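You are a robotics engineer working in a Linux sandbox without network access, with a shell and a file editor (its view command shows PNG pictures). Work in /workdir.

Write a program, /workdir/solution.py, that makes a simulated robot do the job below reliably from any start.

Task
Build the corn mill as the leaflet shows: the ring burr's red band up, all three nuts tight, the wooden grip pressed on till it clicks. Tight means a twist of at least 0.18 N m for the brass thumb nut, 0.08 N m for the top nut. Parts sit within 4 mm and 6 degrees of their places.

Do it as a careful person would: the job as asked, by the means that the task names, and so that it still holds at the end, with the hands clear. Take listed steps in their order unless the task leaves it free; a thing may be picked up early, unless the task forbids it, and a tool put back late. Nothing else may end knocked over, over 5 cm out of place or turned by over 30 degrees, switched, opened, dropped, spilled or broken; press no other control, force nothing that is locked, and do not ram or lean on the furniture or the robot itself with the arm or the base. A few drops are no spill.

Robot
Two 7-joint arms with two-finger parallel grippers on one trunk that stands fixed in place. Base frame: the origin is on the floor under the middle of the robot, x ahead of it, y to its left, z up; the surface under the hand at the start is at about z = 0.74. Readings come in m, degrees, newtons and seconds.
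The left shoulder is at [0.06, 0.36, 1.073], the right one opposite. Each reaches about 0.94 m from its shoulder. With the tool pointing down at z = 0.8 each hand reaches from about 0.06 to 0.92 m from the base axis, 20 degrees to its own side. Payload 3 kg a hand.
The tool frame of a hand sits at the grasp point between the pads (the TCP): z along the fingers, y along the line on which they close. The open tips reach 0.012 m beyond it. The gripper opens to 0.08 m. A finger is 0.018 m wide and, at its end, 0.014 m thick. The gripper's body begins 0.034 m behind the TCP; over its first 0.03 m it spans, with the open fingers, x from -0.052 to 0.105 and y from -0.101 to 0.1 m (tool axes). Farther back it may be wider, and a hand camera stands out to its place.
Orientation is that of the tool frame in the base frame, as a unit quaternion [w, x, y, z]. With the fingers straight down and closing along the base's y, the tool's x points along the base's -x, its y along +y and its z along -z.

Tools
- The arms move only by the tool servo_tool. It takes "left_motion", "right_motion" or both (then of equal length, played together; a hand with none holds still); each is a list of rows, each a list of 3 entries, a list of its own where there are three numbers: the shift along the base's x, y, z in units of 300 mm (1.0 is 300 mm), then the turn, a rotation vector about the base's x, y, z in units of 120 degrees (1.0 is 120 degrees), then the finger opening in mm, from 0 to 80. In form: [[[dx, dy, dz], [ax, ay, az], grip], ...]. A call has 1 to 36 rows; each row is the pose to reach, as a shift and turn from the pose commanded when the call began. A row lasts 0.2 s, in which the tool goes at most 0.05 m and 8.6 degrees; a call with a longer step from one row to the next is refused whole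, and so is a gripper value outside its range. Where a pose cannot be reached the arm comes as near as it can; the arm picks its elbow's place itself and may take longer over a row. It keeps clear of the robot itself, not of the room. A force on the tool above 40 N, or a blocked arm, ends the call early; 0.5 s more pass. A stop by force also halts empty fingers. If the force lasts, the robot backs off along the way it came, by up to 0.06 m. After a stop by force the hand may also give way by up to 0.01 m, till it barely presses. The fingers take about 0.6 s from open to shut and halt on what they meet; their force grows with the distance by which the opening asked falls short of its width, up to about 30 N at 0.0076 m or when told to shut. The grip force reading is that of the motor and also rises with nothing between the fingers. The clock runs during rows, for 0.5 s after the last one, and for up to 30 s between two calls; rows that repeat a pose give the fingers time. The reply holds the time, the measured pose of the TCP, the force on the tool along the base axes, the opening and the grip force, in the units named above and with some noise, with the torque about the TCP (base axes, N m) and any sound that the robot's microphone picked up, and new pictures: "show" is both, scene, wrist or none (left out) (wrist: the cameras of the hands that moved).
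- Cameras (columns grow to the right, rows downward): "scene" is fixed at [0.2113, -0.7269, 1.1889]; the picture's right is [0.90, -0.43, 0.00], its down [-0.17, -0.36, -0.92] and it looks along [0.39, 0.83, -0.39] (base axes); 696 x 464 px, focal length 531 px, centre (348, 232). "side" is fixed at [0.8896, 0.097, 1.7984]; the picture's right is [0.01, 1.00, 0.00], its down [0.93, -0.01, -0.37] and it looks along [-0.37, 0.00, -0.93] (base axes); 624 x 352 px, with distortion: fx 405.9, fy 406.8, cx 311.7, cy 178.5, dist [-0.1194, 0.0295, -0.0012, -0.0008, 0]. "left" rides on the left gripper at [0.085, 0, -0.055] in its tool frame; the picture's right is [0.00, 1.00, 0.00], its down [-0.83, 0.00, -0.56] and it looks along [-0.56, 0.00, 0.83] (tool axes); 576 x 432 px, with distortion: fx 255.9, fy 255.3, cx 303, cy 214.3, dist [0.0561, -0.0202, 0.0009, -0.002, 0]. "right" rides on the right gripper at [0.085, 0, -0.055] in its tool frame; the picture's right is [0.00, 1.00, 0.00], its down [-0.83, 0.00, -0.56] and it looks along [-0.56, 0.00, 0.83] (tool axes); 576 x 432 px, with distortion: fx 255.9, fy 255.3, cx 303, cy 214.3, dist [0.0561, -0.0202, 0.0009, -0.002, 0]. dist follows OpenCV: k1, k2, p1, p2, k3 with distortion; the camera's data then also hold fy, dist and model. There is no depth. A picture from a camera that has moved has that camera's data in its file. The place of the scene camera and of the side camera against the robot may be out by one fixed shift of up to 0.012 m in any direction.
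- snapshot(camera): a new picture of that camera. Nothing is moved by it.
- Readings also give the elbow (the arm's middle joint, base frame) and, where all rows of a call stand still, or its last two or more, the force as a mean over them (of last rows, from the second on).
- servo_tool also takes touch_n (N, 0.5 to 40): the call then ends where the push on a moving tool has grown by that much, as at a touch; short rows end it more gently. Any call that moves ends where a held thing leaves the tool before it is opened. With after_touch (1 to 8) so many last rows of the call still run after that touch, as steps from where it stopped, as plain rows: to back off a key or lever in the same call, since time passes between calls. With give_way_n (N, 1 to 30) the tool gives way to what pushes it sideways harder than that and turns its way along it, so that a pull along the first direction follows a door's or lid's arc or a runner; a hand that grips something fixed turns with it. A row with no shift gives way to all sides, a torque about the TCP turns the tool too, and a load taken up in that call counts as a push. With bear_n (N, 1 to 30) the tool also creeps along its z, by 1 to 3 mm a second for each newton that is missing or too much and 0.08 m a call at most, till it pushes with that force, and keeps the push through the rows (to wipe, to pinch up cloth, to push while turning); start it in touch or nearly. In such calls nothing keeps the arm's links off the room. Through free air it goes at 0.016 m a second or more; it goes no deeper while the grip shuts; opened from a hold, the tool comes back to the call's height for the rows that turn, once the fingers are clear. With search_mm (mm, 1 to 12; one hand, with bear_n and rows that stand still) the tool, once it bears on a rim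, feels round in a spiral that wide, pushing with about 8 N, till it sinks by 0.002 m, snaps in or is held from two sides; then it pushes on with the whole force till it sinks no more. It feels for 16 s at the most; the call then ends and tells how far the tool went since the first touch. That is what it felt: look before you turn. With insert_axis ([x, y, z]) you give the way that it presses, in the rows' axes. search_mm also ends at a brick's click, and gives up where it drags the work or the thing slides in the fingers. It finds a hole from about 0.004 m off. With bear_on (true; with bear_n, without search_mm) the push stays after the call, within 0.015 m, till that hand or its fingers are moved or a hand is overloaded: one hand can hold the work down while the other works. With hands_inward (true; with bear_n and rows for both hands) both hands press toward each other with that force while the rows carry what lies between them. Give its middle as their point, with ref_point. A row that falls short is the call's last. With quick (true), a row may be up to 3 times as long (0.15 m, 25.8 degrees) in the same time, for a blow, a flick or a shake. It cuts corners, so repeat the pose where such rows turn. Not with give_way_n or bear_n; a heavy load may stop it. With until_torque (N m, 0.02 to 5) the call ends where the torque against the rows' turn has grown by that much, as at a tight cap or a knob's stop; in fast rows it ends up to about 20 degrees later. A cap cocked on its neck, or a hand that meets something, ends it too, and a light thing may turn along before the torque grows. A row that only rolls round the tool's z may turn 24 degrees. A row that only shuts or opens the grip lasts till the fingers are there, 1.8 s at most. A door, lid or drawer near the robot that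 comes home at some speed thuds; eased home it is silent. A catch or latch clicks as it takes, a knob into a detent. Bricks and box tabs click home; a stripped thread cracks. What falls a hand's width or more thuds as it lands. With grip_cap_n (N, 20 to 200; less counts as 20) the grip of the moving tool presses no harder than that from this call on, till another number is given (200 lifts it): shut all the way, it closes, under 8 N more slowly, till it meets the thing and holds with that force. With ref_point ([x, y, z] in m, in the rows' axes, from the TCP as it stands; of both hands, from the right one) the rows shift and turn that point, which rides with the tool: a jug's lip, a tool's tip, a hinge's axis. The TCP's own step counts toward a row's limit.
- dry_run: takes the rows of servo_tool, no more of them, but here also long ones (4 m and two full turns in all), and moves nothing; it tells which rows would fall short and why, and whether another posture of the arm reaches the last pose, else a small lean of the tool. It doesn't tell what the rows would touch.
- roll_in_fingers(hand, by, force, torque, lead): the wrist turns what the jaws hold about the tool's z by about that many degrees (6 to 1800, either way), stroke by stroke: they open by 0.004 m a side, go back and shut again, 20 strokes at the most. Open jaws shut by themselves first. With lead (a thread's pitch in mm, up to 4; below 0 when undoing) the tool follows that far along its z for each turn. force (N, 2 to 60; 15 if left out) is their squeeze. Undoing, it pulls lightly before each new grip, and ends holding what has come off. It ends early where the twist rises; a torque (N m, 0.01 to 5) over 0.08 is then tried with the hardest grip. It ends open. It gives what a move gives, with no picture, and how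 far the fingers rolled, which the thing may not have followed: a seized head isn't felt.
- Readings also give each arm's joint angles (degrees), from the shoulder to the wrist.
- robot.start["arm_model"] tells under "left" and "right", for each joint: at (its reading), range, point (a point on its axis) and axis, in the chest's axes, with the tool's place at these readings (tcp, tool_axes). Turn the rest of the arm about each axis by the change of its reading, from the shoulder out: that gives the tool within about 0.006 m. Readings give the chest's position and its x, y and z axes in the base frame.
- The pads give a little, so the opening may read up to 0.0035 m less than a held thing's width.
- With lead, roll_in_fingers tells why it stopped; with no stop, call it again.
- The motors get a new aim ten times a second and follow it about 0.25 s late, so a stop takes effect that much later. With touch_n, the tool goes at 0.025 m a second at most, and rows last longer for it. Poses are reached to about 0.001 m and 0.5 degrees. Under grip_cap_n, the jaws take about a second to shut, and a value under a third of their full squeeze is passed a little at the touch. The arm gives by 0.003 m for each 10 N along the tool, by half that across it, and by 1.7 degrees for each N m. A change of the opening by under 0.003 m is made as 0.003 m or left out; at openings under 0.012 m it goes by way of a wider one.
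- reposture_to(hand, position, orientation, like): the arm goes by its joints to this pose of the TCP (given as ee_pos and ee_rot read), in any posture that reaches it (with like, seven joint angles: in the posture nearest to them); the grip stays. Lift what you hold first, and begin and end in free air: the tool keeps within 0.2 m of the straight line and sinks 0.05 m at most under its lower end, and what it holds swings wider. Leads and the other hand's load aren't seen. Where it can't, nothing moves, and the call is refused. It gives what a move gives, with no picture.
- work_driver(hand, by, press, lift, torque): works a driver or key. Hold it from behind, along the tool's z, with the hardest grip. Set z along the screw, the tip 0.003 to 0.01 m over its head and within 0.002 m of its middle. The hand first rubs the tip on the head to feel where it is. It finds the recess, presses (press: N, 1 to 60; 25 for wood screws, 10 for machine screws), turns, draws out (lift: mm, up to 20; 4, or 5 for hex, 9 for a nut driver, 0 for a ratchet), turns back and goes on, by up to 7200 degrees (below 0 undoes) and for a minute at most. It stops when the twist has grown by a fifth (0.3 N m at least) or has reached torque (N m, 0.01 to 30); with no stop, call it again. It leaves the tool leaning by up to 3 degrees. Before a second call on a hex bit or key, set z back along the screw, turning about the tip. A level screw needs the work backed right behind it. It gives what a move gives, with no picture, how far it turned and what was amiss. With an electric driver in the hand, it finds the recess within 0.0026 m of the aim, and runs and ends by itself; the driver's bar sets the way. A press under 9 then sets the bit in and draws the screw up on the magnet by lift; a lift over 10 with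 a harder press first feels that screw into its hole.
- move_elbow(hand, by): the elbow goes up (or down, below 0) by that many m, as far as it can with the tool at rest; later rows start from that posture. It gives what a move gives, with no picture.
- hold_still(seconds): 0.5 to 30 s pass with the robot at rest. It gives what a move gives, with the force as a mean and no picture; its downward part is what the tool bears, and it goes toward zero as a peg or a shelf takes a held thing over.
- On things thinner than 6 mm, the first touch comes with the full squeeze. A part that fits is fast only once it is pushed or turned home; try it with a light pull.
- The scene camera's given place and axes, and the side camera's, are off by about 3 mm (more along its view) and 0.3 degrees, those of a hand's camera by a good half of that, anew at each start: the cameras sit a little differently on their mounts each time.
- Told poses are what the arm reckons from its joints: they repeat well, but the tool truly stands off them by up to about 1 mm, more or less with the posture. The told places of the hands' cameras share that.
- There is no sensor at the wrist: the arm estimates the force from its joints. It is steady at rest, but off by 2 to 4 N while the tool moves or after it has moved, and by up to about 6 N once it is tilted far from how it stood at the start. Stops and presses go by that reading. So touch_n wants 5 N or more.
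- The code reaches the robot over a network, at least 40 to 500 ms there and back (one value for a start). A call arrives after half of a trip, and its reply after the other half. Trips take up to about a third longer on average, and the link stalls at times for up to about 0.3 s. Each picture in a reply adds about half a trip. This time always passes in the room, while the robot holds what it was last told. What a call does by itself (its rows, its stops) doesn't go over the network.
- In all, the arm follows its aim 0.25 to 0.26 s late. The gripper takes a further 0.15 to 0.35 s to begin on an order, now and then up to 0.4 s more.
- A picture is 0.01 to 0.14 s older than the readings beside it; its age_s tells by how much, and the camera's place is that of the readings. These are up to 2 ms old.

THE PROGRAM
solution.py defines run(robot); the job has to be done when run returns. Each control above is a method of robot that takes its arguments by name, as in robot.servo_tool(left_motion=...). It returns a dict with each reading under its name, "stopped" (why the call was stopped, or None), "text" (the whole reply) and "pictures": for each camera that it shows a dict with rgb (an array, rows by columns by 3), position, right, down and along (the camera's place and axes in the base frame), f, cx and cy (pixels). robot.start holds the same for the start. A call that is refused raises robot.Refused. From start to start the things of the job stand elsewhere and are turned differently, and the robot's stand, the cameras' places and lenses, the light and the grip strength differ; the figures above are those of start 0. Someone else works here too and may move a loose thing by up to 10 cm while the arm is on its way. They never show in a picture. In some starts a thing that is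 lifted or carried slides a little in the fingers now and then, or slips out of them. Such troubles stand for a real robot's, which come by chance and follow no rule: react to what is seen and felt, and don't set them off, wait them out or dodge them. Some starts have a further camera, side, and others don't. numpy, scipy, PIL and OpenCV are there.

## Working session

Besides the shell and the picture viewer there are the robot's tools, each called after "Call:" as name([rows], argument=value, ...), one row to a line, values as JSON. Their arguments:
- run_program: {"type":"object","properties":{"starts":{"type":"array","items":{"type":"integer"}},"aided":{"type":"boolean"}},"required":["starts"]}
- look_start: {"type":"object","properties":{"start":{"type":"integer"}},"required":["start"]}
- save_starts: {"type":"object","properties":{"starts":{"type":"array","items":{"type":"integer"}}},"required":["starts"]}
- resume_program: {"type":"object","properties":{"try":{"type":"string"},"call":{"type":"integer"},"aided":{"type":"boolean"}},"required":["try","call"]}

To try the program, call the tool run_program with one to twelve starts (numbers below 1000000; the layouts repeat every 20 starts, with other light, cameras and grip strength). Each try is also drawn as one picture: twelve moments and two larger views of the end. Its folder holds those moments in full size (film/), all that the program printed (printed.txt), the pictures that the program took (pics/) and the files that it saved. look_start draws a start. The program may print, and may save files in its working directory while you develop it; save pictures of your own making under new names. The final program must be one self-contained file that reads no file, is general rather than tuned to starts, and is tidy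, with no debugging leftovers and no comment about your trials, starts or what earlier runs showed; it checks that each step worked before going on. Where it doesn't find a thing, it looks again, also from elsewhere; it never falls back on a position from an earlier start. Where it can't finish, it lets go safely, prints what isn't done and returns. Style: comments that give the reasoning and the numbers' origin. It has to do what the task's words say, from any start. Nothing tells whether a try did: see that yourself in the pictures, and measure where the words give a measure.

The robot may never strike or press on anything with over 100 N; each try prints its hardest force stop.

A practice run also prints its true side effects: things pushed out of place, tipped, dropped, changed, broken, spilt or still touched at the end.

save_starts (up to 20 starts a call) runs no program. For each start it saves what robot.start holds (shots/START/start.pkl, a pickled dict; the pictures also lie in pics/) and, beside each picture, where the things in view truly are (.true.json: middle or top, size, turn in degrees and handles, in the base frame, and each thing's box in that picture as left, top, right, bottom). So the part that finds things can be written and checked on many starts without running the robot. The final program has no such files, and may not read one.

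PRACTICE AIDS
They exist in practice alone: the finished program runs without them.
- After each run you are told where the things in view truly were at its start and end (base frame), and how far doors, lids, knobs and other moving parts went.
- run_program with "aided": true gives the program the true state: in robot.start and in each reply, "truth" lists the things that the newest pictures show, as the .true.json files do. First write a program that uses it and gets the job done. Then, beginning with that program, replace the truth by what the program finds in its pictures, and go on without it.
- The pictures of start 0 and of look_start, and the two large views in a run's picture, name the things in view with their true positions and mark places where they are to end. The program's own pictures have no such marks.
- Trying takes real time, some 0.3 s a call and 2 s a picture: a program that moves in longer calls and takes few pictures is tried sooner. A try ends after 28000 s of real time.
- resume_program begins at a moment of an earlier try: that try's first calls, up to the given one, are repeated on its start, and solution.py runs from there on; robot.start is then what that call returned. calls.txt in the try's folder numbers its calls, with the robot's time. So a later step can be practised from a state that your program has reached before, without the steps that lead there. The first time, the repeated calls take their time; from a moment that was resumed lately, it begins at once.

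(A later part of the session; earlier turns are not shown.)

```bash
cd /workdir && cat src/e_fit.py src/f_eyes.py
```

```text
# ---------------------------------------------------------------- pictures, and shapes fitted to their edges

class Picture:
    """A camera's picture. `covers` lists (shape, pose) of what may stand between the camera and a thing."""

    def __init__(self, shot, pose, covers=()):
        self.rgb = shot["rgb"].astype(np.float32)
        self.pose, self.eye, self.covers = pose, pose[:3, 3], list(covers)
        # The told centre counts from the frame's corner, the arrays from the middle of the first pixel.
        self.lens = np.array([[shot["f"], 0, shot["cx"] - 0.5], [0, shot.get("fy", shot["f"]), shot["cy"] - 0.5],
                              [0, 0, 1]])
        self.distortion = np.array(shot.get("dist", np.zeros(5)), float)
        self.size = np.array(self.rgb.shape[1::-1])
        self.spread = {}

    def project(self, points):
        local = (points - self.eye) @ self.pose[:3, :3]
        depth = np.maximum(local[..., 2], 1e-3)
        x, y = local[..., 0] / depth, local[..., 1] / depth
        k1, k2, p1, p2, k3 = self.distortion
        r2 = np.minimum(x * x + y * y, 3)  # far outside the picture the lens model would fold back
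        scale = 1 + r2 * (k1 + r2 * (k2 + r2 * k3))
        bent = np.stack([x * scale + 2 * p1 * x * y + p2 * (r2 + 2 * x * x),
                         y * scale + 2 * p2 * x * y + p1 * (r2 + 2 * y * y)], -1)
        return bent * np.diag(self.lens)[:2] + self.lens[:2, 2]

    def on_plane(self, pixels, height):
        """Where the pixels' rays meet a level plane."""
        flat = cv2.undistortPoints(np.array(pixels, float).reshape(-1, 1, 2), self.lens, self.distortion)[:, 0]
        rays = np.c_[flat, np.ones(len(flat))] @ self.pose[:3, :3].T
        return self.eye + rays * (height - self.eye[2]) / np.minimum(rays[:, 2:], -1e-3)

    def pixel_size(self, point):
        return np.linalg.norm(point - self.eye) / self.lens[0, 0]

    def shows(self, points, covers=()):
        """Which points lie in the frame with nothing in front of them."""
        pixels = self.project(points)
        seen = ((pixels > 4) & (pixels < self.size - 5)).all(1) & ((points - self.eye) @ self.pose[:3, 2] > 0.02)
        for shape, pose in [*self.covers, *covers]:
            back = inverse(pose)
            seen[seen] = ~shape.hides(apply(back, points[seen]), apply(back, self.eye), 1 * MM)
        return seen

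    @staticmethod
    def sample(image, pixels):
        flat = pixels.reshape(-1, pixels.shape[-2], 2).astype(np.float32)
        found = cv2.remap(image, flat, None, cv2.INTER_LINEAR, borderMode=cv2.BORDER_REPLICATE)
        return found.reshape(pixels.shape[:-1] + image.shape[2:])

    def painted(self, placed):
        """The pixels that some (shape, pose) cover, each of their solids taken as convex."""
        mask = np.zeros(self.rgb.shape[:2], np.uint8)
        for shape, pose in placed:
            for points in shape.hulls:
                points = apply(pose, points)
                points = points[(points - self.eye) @ self.pose[:3, 2] > 0.01]
                if len(points):
                    cv2.fillConvexPoly(mask, cv2.convexHull(np.rint(self.project(points)).astype(np.int32)), 1)
        return cv2.dilate(mask, np.ones((5, 5), np.uint8)) > 0

    @cached_property
    def ground(self):
        """For each pixel the point of the table's plane behind it."""
        pixels = np.indices(self.size).T
        return self.on_plane(pixels, TABLE).reshape(self.rgb.shape)

    @cached_property
    def tints(self):
        """log(red / green) and log(blue / green) of each pixel: its colour without its brightness."""
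        logs = np.log(cv2.GaussianBlur(self.rgb, (0, 0), 1) + 8)
        return logs[..., ::2] - logs[..., 1:2]

    @cached_property
    def slopes(self):
        """The change of colour per pixel, to the right and downward, as a share of the brightness thereabouts."""
        smooth = cv2.GaussianBlur(self.rgb, (0, 0), 0.6)
        level = cv2.GaussianBlur(self.rgb.mean(2), (0, 0), 5)[..., None] + 40
        return [cv2.Scharr(smooth, -1, *way, scale=1 / 32) / level for way in ((1, 0), (0, 1))]

    def contrast(self, pixels, normals):
        """How strongly an edge with that normal shows at the pixels; an edge that runs otherwise counts for nothing."""
        right, down = (self.sample(slope, pixels) for slope in self.slopes)
        across = np.linalg.norm(right * normals[..., :1] + down * normals[..., 1:], axis=-1)
        along = np.linalg.norm(right * normals[..., 1:] - down * normals[..., :1], axis=-1)
        return across, across > 2 * along

    @cached_property
    def ridges(self):
        """The sharp edges, thinned to lines, with strengths up to 255, sorted into eight maps by their direction."""
        right, down = self.slopes
        angle = 0.5 * np.arctan2(2 * (right * down).sum(2), (right * right - down * down).sum(2))
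        size = np.sqrt((right * right + down * down).sum(2))
        grid, normal = np.indices(size.shape)[::-1].transpose(1, 2, 0), np.stack([np.cos(angle), np.sin(angle)], -1)
        crest = size >= np.maximum(self.sample(size, grid + normal), self.sample(size, grid - normal))
        strength = np.where(crest, clarity(size), 0)
        off = np.abs(wrap(np.degrees(angle) - 22.5 * np.arange(8)[:, None, None], 180))
        return (255 * strength * np.clip((33 - off) / 15, 0, 1)).astype(np.uint8)

    def nearness(self, radius):
        """`ridges`, spread so that an edge still counts half at `radius` pixels from it."""
        if radius not in self.spread:
            kernel = cv2.getStructuringElement(cv2.MORPH_ELLIPSE, (2 * radius + 1,) * 2)
            maps = [cv2.GaussianBlur(cv2.dilate(ridge, kernel), (0, 0), 0.6 * radius) for ridge in self.ridges]
            self.spread[radius] = np.array(maps)
        return self.spread[radius]


def clarity(contrast):
    """0 for the slopes of grain and soft shadows, toward 1 for the edges of things."""
    return contrast ** 2 / (contrast ** 2 + 0.04 ** 2)


class Outline:
    """The edges of a shape that a picture should show while the shape is near the given pose."""

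    def __init__(self, picture, shape, pose, covers=(), spacing=3.0):
        self.picture = picture
        step = 0.7 * spacing * picture.pixel_size(apply(pose, shape.middle))
        eye = apply(inverse(pose), picture.eye)
        edges = shape.edges(eye, step)
        # Edges that point away from the camera are thinned out, so that each pixel of an edge counts alike.
        ends = picture.project(apply(pose, np.stack([edges[:, :3], edges[:, :3] + step * edges[:, 3:]])))
        lengths = np.minimum(np.linalg.norm(ends[1] - ends[0], axis=1) / spacing, 1)
        edges = edges[np.diff(np.floor(np.cumsum(lengths)), prepend=0) > 0]
        edges = edges[picture.shows(apply(pose, edges[:, :3]), covers)]
        self.edges = edges[~shape.hides(edges[:, :3], eye, -0.1 * MM)]

    def __len__(self):
        return len(self.edges)

    def draw(self, pose):
        """The edges' pixels and normals in the picture."""
        pixels = self.picture.project(apply(pose, self.edges[:, :3]))
        ahead = self.picture.project(apply(pose, self.edges[:, :3] + 0.1 * MM * self.edges[:, 3:]))
        return pixels, unit(ahead - pixels)[:, ::-1] * [1, -1]

    def find(self, pose, reach):
        """For each point the offset (pixels) along its normal to the likeliest edge, and how clear that edge is."""
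        pixels, normals = self.draw(pose)
        steps = np.arange(-reach - 0.5, reach + 0.6, 0.5)
        across, straight = self.picture.contrast(pixels[:, None] + steps[:, None] * normals[:, None], normals[:, None])
        before, here, after = across[:, :-2], across[:, 1:-1], across[:, 2:]
        clear = clarity(here) * ((here >= before) & (here > after) & straight[:, 1:-1])
        best = np.arange(len(pixels)), (clear * np.exp(-(steps[1:-1] / reach) ** 2)).argmax(1)
        bend = np.minimum(before[best] - 2 * here[best] + after[best], -1e-9)
        return steps[1:-1][best[1]] + np.clip(0.25 * (before[best] - after[best]) / bend, -0.25, 0.25), clear[best]


def nudged(pose, change, frame):
    """The pose, shifted (mm) and turned (degrees) by six numbers along and about the axes of a frame."""
    step = shift(*change[:3])
    step[:3, :3] = Rotation.from_rotvec(change[3:], degrees=True).as_matrix()
    return frame @ step @ inverse(frame) @ pose


@dataclass
class Fit:
    pose: np.ndarray
    support: float  # the share of the expected edges that the pictures do show
    points: int  # how many edge points were expected


def fit(shape, pose, pictures, spread, covers=(), frame=None, prior=None, reaches=(4, 3, 2, 1.5, 1.5)):
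    """Moves a shape till its edges lie on those in the pictures.

    `spread` tells how far (mm, degrees) it may well be from `prior` along and about each axis of `frame`, 0 for not
    at all. Both are the first pose unless they are given.
    """
    prior = pose if prior is None else prior
    frame = prior if frame is None else frame
    spread = np.array(spread, float)
    free = np.flatnonzero(spread)
    offset = inverse(frame) @ pose @ inverse(prior) @ frame
    change = np.r_[offset[:3, 3] / MM, Rotation.from_matrix(offset[:3, :3]).as_rotvec(degrees=True)]
    for count, reach in enumerate(reaches):
        if count % 3 == 0:
            outlines = [o for o in (Outline(picture, shape, pose, covers) for picture in pictures) if len(o)]
            if not outlines:
                return Fit(pose, 0.0, 0)
        slopes = []
        for outline in outlines:
            pixels, normals = outline.draw(pose)
            tried = [outline.draw(nudged(prior, change + 0.05 * np.eye(6)[axis], frame))[0] for axis in free]
            slopes.append((((np.array(tried) - pixels) / 0.05) * normals).sum(2).T)
        slopes = np.vstack(slopes)
        offsets, clear = np.hstack([outline.find(pose, reach) for outline in outlines])
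        step = np.zeros(len(free))
        for width in (reach, reach / 2, reach / 3):
            # Neighbouring points err alike, so each weighs as if it were good to 2 pixels only.
            weights = clear / (1 + ((offsets - slopes @ step) / width) ** 2) ** 2 / 2 ** 2
            step = np.linalg.solve((slopes.T * weights) @ slopes + np.diag(spread[free] ** -2),
                                   (slopes.T * weights) @ offsets - change[free] / spread[free] ** 2)
        change[free] += step
        pose = nudged(prior, change, frame)
    return Fit(pose, float(np.mean(clear * np.exp(-((offsets - slopes @ step) / 1.2) ** 2))), len(clear))


def scan(shape, pose, pictures, reach, step, yaws=(0,), covers=(), axes=np.eye(3)[:2], pivot=None):
    """Tries a shape all over a grid (mm, along two axes) and at several yaws. Gives the pose that meets most edges."""
    pivot = apply(pose, shape.middle) if pivot is None else pivot
    steps = np.arange(-round(reach / step), round(reach / step) + 1) * step * MM
    offsets = np.stack(np.meshgrid(steps, steps), -1).reshape(-1, 2) @ axes
    offsets = offsets[np.linalg.norm(offsets, axis=1) < (reach + step / 2) * MM]
    scores, drawn_at = [], None
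    for yaw in yaws:
        turned = spun(pose, yaw, pivot)
        if drawn_at is None or abs(yaw - drawn_at) > 20:
            outlines = [o for o in (Outline(picture, shape, turned, covers, 5) for picture in pictures) if len(o)]
            drawn_at = yaw
        total = np.zeros(len(offsets))
        for outline in outlines:
            picture, middle = outline.picture, apply(turned, shape.middle)
            maps = picture.nearness(max(1, round(0.6 * step * MM / picture.pixel_size(middle))))
            pixels, normals = outline.draw(turned)
            way = np.rint(np.arctan2(normals[:, 1], normals[:, 0]) / (np.pi / 8)).astype(int) % 8
            points = apply(turned, outline.edges[:, :3])
            slopes = np.stack([picture.project(points + MM * axis) - pixels for axis in np.eye(3)]) / MM
            places = pixels + (offsets @ slopes.reshape(3, -1)).reshape(len(offsets), -1, 2)
            places = np.clip(places + 0.5, 0, picture.size - 1).astype(int)
            total += maps[way, places[..., 1], places[..., 0]].sum(1)
        scores.append(total / (10 + sum(map(len, outlines))))
    yaw, offset = np.unravel_index(np.argmax(scores), np.shape(scores))
    return moved(spun(pose, yaws[yaw], pivot), offsets[offset])


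# ---------------------------------------------------------------- finding things

CELL = 5 * MM  # the maps of the table are made of such cells
CELLS = np.stack(np.meshgrid(np.arange(0, 1.3, CELL), np.arange(-1, 1, CELL), TABLE, indexing="ij"), -1)[:, :, 0]
FOUND = 0.3  # the support from which a fit counts; right fits get 0.45 to 0.85
SURE = 0.55  # no wrong fit gets this much


def map_table(pictures):
    """Two maps: where some picture shows the commonest colour before the robot, and where any looks at all."""
    bare, viewed = np.zeros((2, *CELLS.shape[:2]), bool)
    for picture in pictures:
        pixels = picture.project(CELLS)
        seen = ((pixels > 0) & (pixels < picture.size - 1)).all(2)
        seen &= picture.sample(np.float32(picture.painted(picture.covers)), pixels) == 0
        tints = picture.sample(picture.tints, pixels)
        usual = np.median(tints[seen & (np.abs(CELLS[..., :2] - [0.55, 0]) < [0.2, 0.5]).all(2)], 0)
        bare |= seen & (np.linalg.norm(tints - usual, axis=2) < 0.11)
        viewed |= seen
    return bare, viewed


def find_table(bare, viewed):
    """The low and high corner of the work top, which stands square to the robot: the best run of bare strips."""
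    corners = np.array([[0.4, -0.45], [0.7, 0.45]])
    for axis in (1, 0):
        band = (CELLS[..., 1 - axis] > corners[0, 1 - axis]) & (CELLS[..., 1 - axis] < corners[1, 1 - axis])
        share = (bare & band).sum(1 - axis) / np.maximum((viewed & band).sum(1 - axis), 1)
        balance = np.r_[0, np.cumsum(share - 0.3)]
        end = np.argmax(balance - np.minimum.accumulate(balance))
        corners[:, axis] = CELLS[0, 0, axis] + CELL * np.array([np.argmin(balance[:end]), end - 1])
    return corners


def find_leaflet(bare, table):
    """Roughly where the leaflet stands: a patch of its size that is never seen bare, with bare table before it."""
    around = np.stack(np.meshgrid(*[np.arange(-60, 61) * CELL] * 2, 0, indexing="ij"), -1)[:, :, 0]
    allowed = (CELLS[..., 0] < table[1, 0] - 0.12) & ((CELLS[..., :2] > table[0]) & (CELLS[..., :2] < table[1])).all(2)
    matches = []
    for yaw in range(-135, -44, 3):  # it faces the robot, to be read
        x, y, _ = np.moveaxis(apply(turn("z", -yaw), around) / MM, -1, 0)
        under, near = (abs(x) < 210) & (y > 0) & (y < 120), (abs(x) < 250) & (y > -40) & (y < 80)
        score = cv2.filter2D(np.float32(bare), -1, np.float32(np.where(under, -1, near))) * allowed
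        matches.append((score.max(), yaw, tuple(CELLS.reshape(-1, 3)[score.argmax(), :2])))
    _, yaw, place = max(matches)
    return on_table(*place, yaw)


def likeness(tints, tint):
    """How like a tint others are, from 0 to 1. Glare and shade change a colour's depth far more than its hue."""
    depth = math.hypot(*tint)
    deeper, aside = np.moveaxis((tints - tint) @ np.array([[tint[0], -tint[1]], [tint[1], tint[0]]]) / depth, -1, 0)
    return np.exp(-0.5 * ((deeper / (0.13 + 0.3 * depth)) ** 2 + (aside / (0.1 + 0.08 * depth)) ** 2))


class Eyes:
    """The hands' cameras, and the places of the things as they show them."""

    def __init__(self, robot, arms, things):
        self.things = things
        self.table = None  # the low and high corner of the work top
        self.mounts = {}  # each camera's pose in its tool's axes
        for arm in arms:
            shot = robot.start["pictures"][arm.side]
            told = moved(np.eye(4), shot["position"])
            told[:3, :3] = Rotation.from_matrix(np.array([shot["right"], shot["down"], shot["along"]]).T).as_matrix()
            self.mounts[arm] = inverse(arm.pose) @ told

    def calibrate(self, arm, shots):
        """A camera sits some mm off its told place. Its pictures of its own finger tips tell by how much."""
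        pictures, pads = [Picture(shot, self.mounts[arm]) for shot in shots], pad_edges(arm.opening)
        sight = unit(pads.middle - pictures[0].eye)
        starts = [scan(pads, moved(np.eye(4), depth * MM * sight), pictures, 6, 0.5, axes=across(sight))
                  for depth in np.arange(-6, 6.1, 1.5)]
        found = max((fit(pads, start, pictures, (4, 4, 4, 0, 0, 0), prior=np.eye(4), reaches=(2, 1.5, 1.5))
                     for start in starts), key=lambda found: found.support)
        self.mounts[arm] = inverse(found.pose) @ self.mounts[arm]
        return found

    @staticmethod
    def shoot(arm):
        """A picture is up to 0.14 s older than its readings, so the arm first has to be at rest."""
        arm.call("hold_still", seconds=0.5)
        return arm.call("snapshot", camera=arm.side)["pictures"][arm.side]

    def develop(self, arm, shot, pose):
        return Picture(shot, pose @ self.mounts[arm], [(finger_shape(round(arm.opening)), pose)])

    def look(self, arm):
        shot = self.shoot(arm)
        return self.develop(arm, shot, arm.pose)

    def covers(self, thing, pose):
        """The other things that are near enough to hide a part of this one."""
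        return [(t.shape, t.pose) for t in self.things if t is not thing and t.pose is not None and t.tint
                and gap(t.pose, pose) < t.shape.radius + thing.shape.radius + 0.15]

    @staticmethod
    def colour_match(thing, pose, pictures, covers):
        """How well the best third of a thing has its colour; glare may wash out the rest."""
        inside = apply(pose, thing.shape.inside)
        seen = [(picture, inside[picture.shows(inside, covers)]) for picture in pictures]
        tints = [picture.sample(picture.tints, picture.project(points)) for picture, points in seen if len(points)]
        return np.percentile(likeness(np.vstack(tints), thing.tint), 70) if tints else 0.0

    def measure(self, thing, pose, pictures, reach, yaws=(0,)):
        """Fits a thing that stands on the table within `reach` mm of a pose."""
        shape, covers = thing.shape, self.covers(thing, pose)
        probes = apply(pose, shape.inside[::1 + len(shape.inside) // 30])
        views = [picture.shows(probes, covers).mean() / picture.pixel_size(probes.mean(0)) for picture in pictures]
        pictures = [pictures[index] for index in np.argsort(views)[::-1][:3] if views[index] > 0.3 * max(views)]
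        while True:
            pose = scan(shape, pose, pictures[:2], reach, reach / 6, yaws, covers)
            if reach < 12:
                break
            reach, yaws = reach / 3, np.linspace(-1, 1, 5) * np.ptp(yaws) / len(yaws) if len(yaws) > 1 else (0,)
        # The crank's two ends look much alike, so a thing with a front is also tried the other way round.
        middle = apply(pose, shape.middle)
        fits = [fit(shape, spun(pose, yaw, middle), pictures, (5, 5, 0, 0, 0, 5 if thing.symmetry else 0), covers,
                    frame=moved(np.eye(4), middle)) for yaw in ((0, 180) if thing.symmetry == 360 else (0,))]
        found = max(fits, key=lambda found: found.support)
        found.support *= math.sqrt(0.1 + 0.9 * self.colour_match(thing, found.pose, pictures, covers))
        return found

    def spots(self, thing, pictures):
        """Where the pictures show the thing's colour together with sharp edges, the likeliest places first."""
        found = []
        for picture in pictures:
            known = [(t.shape, t.pose) for t in self.things if t.pose is not None and t.tint]
            on_top = ((picture.ground[..., :2] > self.table[0]) & (picture.ground[..., :2] < self.table[1])).all(2)
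            mask = cv2.erode(np.uint8(on_top), np.ones((7, 7))) * ~picture.painted(known + picture.covers)
            size = thing.shape.radius / (picture.eye[2] - TABLE) * picture.lens[0, 0]
            colour, edges = (cv2.GaussianBlur(cv2.resize(image * mask, None, fx=0.25, fy=0.25,
                                                         interpolation=cv2.INTER_AREA), (0, 0), 0.4 * size / 4)
                             for image in (likeness(picture.tints, thing.tint), picture.ridges.max(0) / 255))
            weight = (colour + 0.1) * np.sqrt(edges * size)
            peaks = np.argwhere((weight == ndimage.maximum_filter(weight, size / 4 + 2)) & (weight > 0.15))
            if len(peaks):
                places = picture.on_plane(peaks[:, ::-1] * 4 + 1.5, TABLE + thing.shape.middle[2])
                found += zip(weight[tuple(peaks.T)], places)
        kept = []
        for _, place in sorted(found, key=lambda spot: -spot[0]):
            if all(np.linalg.norm(place - other) > 0.4 * thing.shape.radius + 5 * MM for other in kept):
                kept.append(place)
        return kept

    def is_vacant(self, thing, pose):
        return all(apart(thing.shape, pose, t.shape, t.pose) > -1 * MM and gap(pose, t.pose) > 12 * MM
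                   for t in self.things if t is not thing and t.pose is not None)

    def search(self, wanted, pictures, tries=6):
        """Gives things a place on the table. A sure match is taken at once; doubtful ones compete at the end."""
        doubtful = []
        for thing in wanted:
            shape = thing.shape
            yaws = np.arange(0, thing.symmetry, 7.5) if thing.symmetry else (0,)
            for place in self.spots(thing, pictures)[:tries]:
                pose = moved(np.eye(4), place - shape.middle)
                found = self.measure(thing, pose, pictures, 0.4 * shape.radius / MM + 6, yaws)
                if found.support > FOUND and found.points > 12 and self.is_vacant(thing, found.pose):
                    doubtful.append((found, thing))
                    if found.support > SURE:
                        thing.pose = found.pose
                        break
        for found, thing in sorted(doubtful, key=lambda match: -match[0].support):
            if thing.pose is None and self.is_vacant(thing, found.pose):
                thing.pose = found.pose
```

```bash
cd /workdir && cat proto/job1.py proto/exp_top.py
```

```text
# ---------------------------------------------------------------- prototype (aided)
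import pickle, time, os
np.set_printoptions(suppress=True, precision=4, linewidth=200)
NOTE = open('notes.txt', 'w')
def note(*a): print(*a, file=NOTE, flush=True)
STD = ('t:', 'chest', 'left_', 'right_', 'left joints', 'right joints')
CALLS = [0]
_call = Arm.call
def call(self, control, **a):
    t0 = time.time()
    try:
        r = _call(self, control, **a)
    except Exception as e:
        note('REFUSED', control, e); raise
    CALLS[0] += 1
    note('#%d' % CALLS[0], control[:5], self.side, {k: v for k, v in a.items() if 'motion' not in k and k not in ('hand', 'position', 'orientation', 'like')} or '', 't', r['t'], '(%.1f)' % (time.time() - t0), 'p', self.reading('ee_pos'), 'F', self.reading('contact_force'), 'T', self.reading('torque'), 'w %.1f' % self.opening, self.reading('gripper_force'),
         'q', self.reading('joint angles').round().astype(int), [l for l in r['text'].split('\n') if not l.startswith(STD)] or '')
    return r
Arm.call = call
SHAPES = {'mill body': BODY, 'meal drawer': DRAWER, 'spindle': SPINDLE, 'cone burr': CONE, 'ring burr': RING, 'copper hopper': HOPPER, 'bridge': BRIDGE,
          'brass thumb nut': THUMB_NUT, 'spacer': SPACER, 'crank': CRANK, 'top nut': TOP_NUT, 'wooden grip': GRIP, 'peg block': PEG_BLOCK, 'mill leaflet': LEAFLET}
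OFFSET = {'mill body': shift(0, 22.5), 'meal drawer': shift(0, -33), 'crank': shift(-38), 'mill leaflet': shift(0, -96.5) @ LEAFLET_SLOPE}
def true_pose(t):
    return moved(turn('z', t['yaw']), [*t['centre'][:2], t['foot_top_z'][0]]) @ OFFSET.get(t['name'], np.eye(4))
LOG = []; WIDTH = [0]

@dataclass
class Hold:
    tool: np.ndarray
    width: float
    short: float = 0.0
    cost: float = 0.0

def hold(z, width, x=0, y=0, yaw=0, tilt=0, short=0, cost=0):
    return Hold(shift(x, y, z) @ hand_down(yaw, tilt), width, short, cost)

_route = Planner.route
def route(self, arm, goal):
    t0 = time.time(); r = _route(self, arm, goal)
    if r is None:
        for q in (arm.joints, goal):
            tool = arm.kinematics.chain(q)[0][0]
            note('NOROUTE', np.degrees(q).round(), tool[:3, 3], self.link_room(arm, q), self.other_arm_room(arm, q), self.travel_room(arm, q))
    else: note('route %d hops %.1fs' % (len(r), time.time() - t0))
    return r
Planner.route = route
class Job:
    def __init__(self, robot):
        self.robot = robot
        self.readings = dict(robot.start)
        if 'arm_model' not in robot.start:
            robot.start['arm_model'] = pickle.load(open('/workdir/shots/0/start.pkl', 'rb'))['arm_model']
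        self.arms = [Arm(robot, s, self.readings) for s in ('left', 'right')]
        self.things = []
        self.planner = Planner(self.arms, self.things)
        self.truth = robot.start.get('truth', [])
        if robot.start['t'] > 1:
            for c in ('scene', 'side'): self.truth = self.truth + robot.snapshot(camera=c)['truth']
        for t in self.truth:
            if t['name'] in SHAPES and not any(x.name == t['name'] and gap(x.pose, true_pose(t)) < 0.005 for x in self.things):
                self.things.append(Thing(t['name'], SHAPES[t['name']], true_pose(t), t['foot_top_z'][0] > 0.75))
        for a in self.arms: a.grip = min(80, a.opening)
        self.body = self.named('mill body')
        if not any(t.name == 'mill leaflet' for t in self.things):
            self.things.append(Thing('mill leaflet', LEAFLET, on_table(0.80, -0.02, -93) @ LEAFLET_SLOPE))
        self.things.append(Thing('wall', WALL, on_table(self.named('mill leaflet').pose[0, 3] + 0.22, 0)))
    def named(self, n): return next(t for t in self.things if t.name == n and not t.fitted) if any(t.name == n and not t.fitted for t in self.things) else next(t for t in self.things if t.name == n)
    def look(self, arm, tag, *parts, cam=None):
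        r = self.robot.snapshot(camera=cam or arm.side); CALLS[0] += 1
        self.truth = r['truth']
        pic = dict(r['pictures'][cam or arm.side] or {})
        if pic: pic['png'] = cv2.imencode('.png', pic.pop('rgb'))[1]
        LOG.append(0)
        with open('log.pkl', 'ab') as f: pickle.dump(dict(tag=tag, pic=pic, pose=arm.pose, w=arm.opening, hand=cam or arm.side, truth=r['truth'], held=arm.held and arm.held.name, in_hand=arm.in_hand, parts=[p.name for p in parts], guess=[(t.name, t.pose) for t in self.things]), f)
        for t in self.truth:
            if t['name'] in SHAPES and t['name'] not in [x.name for x in self.things]:
                self.things.append(Thing(t['name'], SHAPES[t['name']], true_pose(t)))
        out = []
        for p in parts:
            near = arm.pose @ arm.in_hand if p is arm.held else p.pose
            ts = sorted([t for t in self.truth if t['name'] == p.name], key=lambda t: gap(true_pose(t), near))
            if not ts: note('   NOT SEEN', p.name); out.append(None); continue
            t = ts[0]; rel = inverse(self.body.pose) @ true_pose(t)
            note('   LOOK', len(LOG) - 1, tag, p.name, t['centre'], 'in body', (rel[:3, 3] / MM).round(1), 'yaw %.0f' % yaw_of(rel), 'tilt', t['tilt'], t['foot_top_z'], {k: v for k, v in t.items() if k not in ('name', 'centre', 'size', 'yaw', 'tilt', 'foot_top_z', 'box')} or '')
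            out.append(true_pose(t))
        return out
    def pick_ways(self, part, h, turns):
        return [[raised(g, 60), raised(g, 30), g] for g in (part.pose @ turn('z', a) @ h.tool for a in turns)]
    def place_ways(self, way, h, turns):
        way = way[:-1] + [raised(way[-1], h.short)]
        return [[p @ turn('z', a) @ h.tool for p in way] for a in turns]
    def plan(self, part, holds, way, turns):
        t0 = time.time(); best = None
        for h in holds:
            if best and best[0] < h.cost + 0.8: break
            pw = self.place_ways(way, h, turns)
            places = self.planner.options(self.arms, pw, h.width + 8, [part])
            if not places: continue
            kw = self.pick_ways(part, h, turns)
            picks = self.planner.options([a for a in self.arms if any(o[1] is a for o in places)], kw, min(80, h.width + 14), [part])
            for arm in self.arms:
                a = next((o for o in picks if o[1] is arm), None); b = next((o for o in places if o[1] is arm), None)
                if a and b and (best is None or a[0] + b[0] + h.cost < best[0]):
                    best = (a[0] + b[0] + h.cost, arm, h, turns[a[2]], a[3], turns[b[2]], b[3])
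        note('PLAN', part.name, '%.1fs' % (time.time() - t0), best and (round(best[0], 1), best[1].side, holds.index(best[2]) if False else [x is best[2] for x in holds].index(True), best[3], np.degrees(best[4]).round(), best[5], np.degrees(best[6]).round()))
        if not best: raise Trouble('no plan for ' + part.name)
        return best
    def fetch(self, part, holds, way, turns):
        """picks the part, brings it to the first pose of the way; returns the arm, the hold and the way turned"""
        note('=====', part.name, 'call', CALLS[0])
        for attempt in range(3):
            cost, arm, h, a, qa, b, qb = self.plan(part, holds, way, turns)
            self.planner.make_way(arm)
            arm.set_grip(h.width + 14)
            self.planner.travel(arm, qa)
            seen, = self.look(arm, 'hover', part)
            shifted = seen is not None and gap(seen, part.pose) > 0.01
            if shifted: note('MOVED at hover', part.name, gap(seen, part.pose))
            if seen is not None: part.pose = seen
            if not shifted: break
        g = part.pose @ turn('z', a) @ h.tool
        arm.move(raised(g, 28), 25); 
        seen, = self.look(arm, 'near', part)
        if seen is not None and gap(seen, part.pose) > 0.004:
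            note('MOVED at near', part.name, gap(seen, part.pose)); part.pose = seen; arm.move(raised(g, 70)); return self.fetch(part, holds, way, turns)
        arm.move(g, 5, touch_n=8); arm.move(g)
        WIDTH[0] = h.width; arm.set_grip(0)
        arm.held, arm.in_hand = part, inverse(g) @ part.pose @ turn('z', a)
        arm.move(raised(g, 50), 15)
        self.check(arm, 'lifted', h)
        way = [p @ turn('z', b) for p in way]
        try: self.planner.travel(arm, qb)
        except Trouble:
            self.check(arm, 'stopped', h); raise
        self.put(arm, way[0])
        self.check(arm, 'over', h)
        return arm, h, way
    def check(self, arm, tag, h):
        part = arm.held
        seen, = self.look(arm, tag, part)
        if abs(arm.opening - h.width) > 3:
            note('LOST', part.name, arm.opening); arm.held = None
            arm.stay(8)
            for c in ('scene', 'side'):
                try: self.look(arm, 'lost', part, cam=c)
                except Exception as e: note(e)
            raise Trouble('lost ' + part.name)
        if seen is not None:
            exp = arm.pose @ arm.in_hand
            t = [t for t in self.truth if t['name'] == part.name and gap(true_pose(t), seen) < 1e-6][0]
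            mid = part.shape.middle * [1, 1, 1]
            d = np.array(t['centre']) - apply(exp, mid)
            if np.linalg.norm(d) > 0.0028 or t['tilt'] > 3:
                note('SLIDE', part.name, 'tool', (arm.pose[:3, :3].T @ d / MM).round(1), 'tilt', t['tilt'])
                arm.in_hand = inverse(arm.pose) @ moved(exp, d)
    def put(self, arm, pose, step=20, **kw):
        return arm.move(pose @ inverse(arm.in_hand), step, **kw)
    def short(self, arm, pose):
        return ((arm.pose @ arm.in_hand)[2, 3] - pose[2, 3]) / MM
    def lower(self, arm, pose, step=3, search=4):
        st = self.put(arm, pose, step, touch_n=6)
        note('   short by %.1f' % self.short(arm, pose))
        if st and self.short(arm, pose) > 3.8 and search:
            self.look(arm, 'stuck', arm.held)
            arm.stay(3, bear_n=9, search_mm=search, insert_axis=[0, 0, -1])
            note('   after search short by %.1f' % self.short(arm, pose))
            here = arm.pose @ arm.in_hand
            pose = moved(here, UP * (pose[2, 3] - here[2, 3]))
            if self.short(arm, pose) > 1: self.put(arm, pose, step, touch_n=6)
            note('   short by %.1f' % self.short(arm, pose))
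    def release(self, arm, h, seat, up=60):
        part = arm.held
        self.look(arm, 'placed', part)
        arm.set_grip(h.width + 8)
        arm.held = None; part.pose = seat; part.fitted = True
        arm.move(raised(arm.pose, up), 15)
        self.look(arm, 'after', part, self.body, self.named('spindle'))
    def at(self, x=0, y=0, z=0): return self.body.pose @ shift(x, y, z)

    def drawer(self):
        part = self.named('meal drawer')
        holds = [hold(22, 55, y=y, yaw=yaw, tilt=t, cost=abs(y - 25) / 20 + abs(abs(t) - 15) / 20) for y in (25, 40) for yaw, t in ((90, -15), (-90, 15), (-90, 25), (90, -10))]
        holds.sort(key=lambda h: h.cost)
        way = [self.at(0, -185, 70), self.at(0, -162, 15.5), self.at(0, -115, 15.5)]
        arm, h, way = self.fetch(part, holds, way, [0])
        self.put(arm, raised(way[1], 5)); self.look(arm, 'front', part)
        self.put(arm, way[1], 3, touch_n=6); self.look(arm, 'front', part)
        self.put(arm, way[2], 3, touch_n=6)
        self.look(arm, 'in', part)
        self.put(arm, raised(way[2], -2), 1, touch_n=6)
        self.look(arm, 'in', part)
        arm.set_grip(66); arm.held = None; part.pose = raised(way[2], -1.5)
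        tool = arm.pose
        arm.move(raised(tool, 34), 15)
        self.look(arm, 'released', part)
        push = lambda y, z: moved(tool, self.at(0, y, z)[:3, 3] - tool[:3, 3])
        arm.grip = 30
        arm.move(push(-115 - 12 - 20, 70), 20); arm.stay(2)
        arm.move(push(-115 - 12 - 20, 38), 10, touch_n=8)
        arm.move(push(-58 - 12 - 20, 38), 5, touch_n=8)
        self.look(arm, 'pushing', part)
        arm.move(push(-58 - 12 - 8, 38), 1.5, touch_n=6)
        self.look(arm, 'pushed', part)
        arm.move(push(-58 - 12 - 25, 38), 10)
        arm.move(push(-58 - 12 - 35, 110), 20)
        part.pose = self.at(0, -58, 14); part.fitted = True
        self.look(arm, 'after', part, self.body)
    def stack(self, name, holds, z_entry, z_seat, turns, x=0, keep=False):
        part = self.named(name)
        way = [self.at(x, 0, z_entry + 25), self.at(x, 0, z_entry + 6), self.at(x, 0, z_seat)]
        arm, h, way = self.fetch(part, holds, way, turns)
        aim = np.zeros(3)
        if x == 0 and name != 'spindle':
            pass
        self.put(arm, moved(way[1], aim)); self.put(arm, moved(way[1], aim))
        self.look(arm, 'entry', part)
        if z_entry - z_seat > 25:
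            self.lower(arm, moved(raised(way[1], -20), aim))
            self.put(arm, raised(way[2], h.short + 14), 8, touch_n=6) if z_entry - z_seat > 50 else 0
            self.look(arm, 'entered', part)
        self.lower(arm, raised(way[2], h.short or -1.5))
        if keep: return arm, h, way
        self.release(arm, h, way[2], up=max(50, 215 - (arm.pose[2, 3] - TABLE) / MM))
    def nut(self, name, height, x, z_entry, z_seat, torque):
        part = self.named(name)
        arm, h, way = self.stack(name, [hold(height + 2, 25)], z_entry, z_entry - 3, ROUND, x, keep=True) if False else (None, None, None)
        way = [self.at(x, 0, z_entry + 25), self.at(x, 0, z_entry + 6), self.at(x, 0, z_seat)]
        arm, h, way = self.fetch(part, [hold(height + 2, 25)], way, ROUND)
        self.put(arm, way[1]); self.put(arm, way[1]); self.look(arm, 'entry', part)
        self.put(arm, way[2], 1.5, touch_n=5); note('   short by %.1f' % self.short(arm, way[2]))
        self.look(arm, 'touch', part)
        for k in range(7 if name == 'top nut' else 0):
            r = arm.call('roll_in_fingers', hand=arm.side, by=450, lead=1.0, torque=torque)
            self.look(arm, 'rolled', part, self.named('spindle'), self.named('crank'))
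            if 'twist' in r['text'] or 'torque' in r['text'].split('chest axes')[-1]: break
        arm.grip = arm.opening
        self.release(arm, h, way[2])

    def survey(self):
        for x, y, z, yaw, tilt in ((0.45, 0.28, 1.12, 0, 40), (0.58, 0.17, 1.14, 0, 25), (0.6, 0.17, 1.14, 0, -5)):
            for arm, sign in zip(self.arms, (1, -1)):
                if tilt < 0 and sign > 0: continue
                cam = moved(hand_down(yaw, tilt), [x, y * sign, z + 0.06])
                pose = cam @ shift(-85, 0, 55)
                if tilt < 0: pose = moved(hand_down(0, -5), [0.6, -0.12, 1.12])
                other = self.arms[sign > 0]
                if tilt != 40: self.planner.park(other)
                self.planner.travel(arm, arm.kinematics.postures([pose])[0][0])
                self.look(arm, 'survey')
    def grip(self):
        part = self.named('wooden grip'); crank = self.named('crank')
        seen, = self.look(next(a for a in self.arms if abs(a.pose[1, 3]) < 0.5), 'crank', crank)
        if seen is None: seen = crank.pose
        seat = moved(turn('z', yaw_of(seen)), self.at(0, 0, 180)[:3, 3]) @ shift(CRANK_ARM)
        way = [raised(seat, 40), raised(seat, 18), seat]
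        crank.pose = moved(turn('z', yaw_of(seen)), self.at(0, 0, 170)[:3, 3])
        arm, h, way = self.fetch(part, [hold(28, 28)], way, ROUND)
        self.put(arm, way[1]); self.put(arm, way[1]); self.look(arm, 'entry', part, crank)
        self.lower(arm, way[2], 1.5, search=0)
        self.look(arm, 'touch', part, crank)
        for k in range(6):
            arm.move(raised(arm.pose, -1.5), 0.5)
            self.look(arm, 'press', part, crank)
            if arm.reading('contact_force')[2] > 25 or 'click' in self.readings['text']: break
        self.release(arm, h, way[2])
ROUND = list(range(0, 360, 15)); HEX = list(range(0, 360, 60))
def run(robot):
    j = Job(robot)
    steps = [j.drawer,
      lambda: j.stack('spindle', [hold(115, 8, yaw=y) for y in (0, 30)], 65, 50, HEX),
      lambda: j.stack('cone burr', [hold(27, 22, tilt=t, short=s, cost=s / 4) for s in (0, 4, 8, 14) for t in (45, 42, 48)], 193, 68, ROUND),
      lambda: j.stack('ring burr', [hold(28, 54, tilt=t, short=s, cost=s / 4) for s in (8, 11, 14) for t in (45, 42)], 193, 67, ROUND),
      lambda: j.stack('copper hopper', [hold(54, 3.5, y=y, tilt=40) for y in (47.2, -47.2)], 193, 87, ROUND),
      lambda: j.stack('bridge', [hold(14, 22, short=s, cost=s / 4) for s in (10, 12)], 193, 138, [0, 180]),
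      lambda: j.nut('brass thumb nut', 15, -64, 161, 150, 0.25),
      lambda: j.stack('spacer', [hold(17, 19)], 193, 150, ROUND),
      lambda: j.stack('crank', [hold(13.5, 15.5, x=32, yaw=y) for y in (0, 180)], 193, 170, [0]),
      lambda: j.nut('top nut', 20, 0, 193, 180, 0.12),
      j.grip]
    j.survey()
    for s in steps[FIRST:LAST]:
        try: s()
        except Trouble as e:
            print('TROUBLE', e); note('TROUBLE', e)
            if 'no plan' not in str(e) and 'lost' not in str(e): break
            if 'spindle' in str(e) or 'bridge' in str(e) or 'crank' in str(e) or 'spacer' in str(e): break
FIRST, LAST = 0, 6

def run(robot):
    j = Job(robot)
    part = j.named('top nut'); sp = j.named('spindle'); cr = j.named('crank')
    way = [j.at(0, 0, 193 + 25), j.at(0, 0, 193 + 6), j.at(0, 0, 180)]
    arm, h, way = j.fetch(part, [hold(19, 25)], way, ROUND)
    j.put(arm, way[1]); j.put(arm, way[1]); j.look(arm, 'entry', part)
    j.put(arm, way[2], 1.5, touch_n=5); note('   short by %.1f' % j.short(arm, way[2]))
    j.look(arm, 'touch', part, sp, cr)
    centre = arm.pose[:3, 3].copy(); arm.held = None; part.fitted = True; part.pose = way[2]
    def rows(r, **kw):
        return arm.call('servo_tool', **{arm.side + '_motion': [[list(np.array(d) / 300), [0, 0, -a / 120], g] for d, a, g in r]}, **kw)
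    def state(tag):
        r = robot.snapshot(camera=arm.side)
        t = {x['name']: x for x in r['truth']}
        n, s, c = t['top nut'], t['spindle'], t['crank']
        note('STATE', tag, 'tool %.0f' % yaw_of(arm.pose), 'nut', n['yaw'], 'z', n['foot_top_z'][0], 'sp', s['yaw'], s['foot_top_z'][0], 'rel %.0f' % wrap(n['yaw'] - s['yaw']), 'crank', c['yaw'], c['tilt'], 'F', arm.reading('contact_force'), 'tcp', arm.pose[:3, 3].round(4), t['mill body']['centre'])
        return c['yaw']
    def back(deg):
        n = max(1, math.ceil(deg / 24))
        rows([((0, 0, 0), 0, 36)] * 2 + [((0, 0, 0), -deg * (k + 1) / n, 36) for k in range(n)]); arm.grip = 36
    def stroke(deg, down, side=0, step=24, tag='', lead=1):
        n = math.ceil(deg / step); s = -j.body.pose[:3, 1] * side; d = s - UP * down
        rows([((0, 0, 0), 0, 0)] * 2 + [(d / 2, 0, 0), (d, 0, 0)] + [(d - lead * UP * deg / 360 * (k + 1) / n, deg * (k + 1) / n, 0) for k in range(n)])
        state('%s deg %d down %.1f side %.1f' % (tag, deg, down, side))
        rows([(-d / 2, 0, 0), (-d, 0, 0)])
        back(deg)
    state('touch')
    back(150 + np.degrees(arm.joints[6]))
    for k in range(2): arm.move(moved(hand_down(yaw_of(arm.pose) + 180), centre + UP * 0.0005))
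    for k in range(9): stroke(240, 3.5, tag='run')
    for down, side in ((5, 0), (7, 0), (7, 3), (7, 4.5), (8.5, 4.5), (8.5, 6)):
        stroke(60, down, side, 8, lead=0)
    for k in range(4):
        left = (state('steer') - yaw_of(j.body.pose)) % 360
        if min(left, 360 - left) < 4: break
        stroke(min(left, 240), 0, lead=0)
    arm.move(raised(arm.pose, 60))
    j.look(arm, 'after', part, cr)
    part = j.named('wooden grip'); crank = cr
    seen, = j.look(arm, 'crank', crank)
    seat = moved(turn('z', yaw_of(seen)), j.at(0, 0, 177)[:3, 3]) @ shift(CRANK_ARM)
    way = [raised(seat, 40), raised(seat, 18), seat]
    crank.pose = moved(turn('z', yaw_of(seen)), j.at(0, 0, 170)[:3, 3])
    arm, h, way = j.fetch(part, [hold(30, 27)], way, ROUND)
    j.put(arm, way[1]); j.put(arm, way[1]); j.look(arm, 'entry', part, crank)
    j.lower(arm, raised(way[2], -3), 1.5, search=0)
    j.look(arm, 'touch', part, crank)
    for k in range(8):
        arm.servo([(-UP * 0.0005 * i, np.zeros(3)) for i in (1, 2, 3)])
        j.look(arm, 'press', part, crank)
        if arm.reading('contact_force')[2] > 28 or 'click' in j.readings['text']: break
    for k in range(4):
        if arm.reading('contact_force')[2] < 3: break
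        arm.servo([(UP * max(0.0015, 0.0003 * arm.reading('contact_force')[2]), np.zeros(3))])
    arm.servo([(UP * 0.003 * i, np.zeros(3)) for i in (1, 2)]); j.look(arm, 'pull', part, crank)
    arm.servo([(-UP * 0.003 * i, np.zeros(3)) for i in (1, 2)])
    j.release(arm, h, way[2]); j.look(arm, 'end', crank, j.named('top nut')); j.look(arm, 'end', cam='scene')
```

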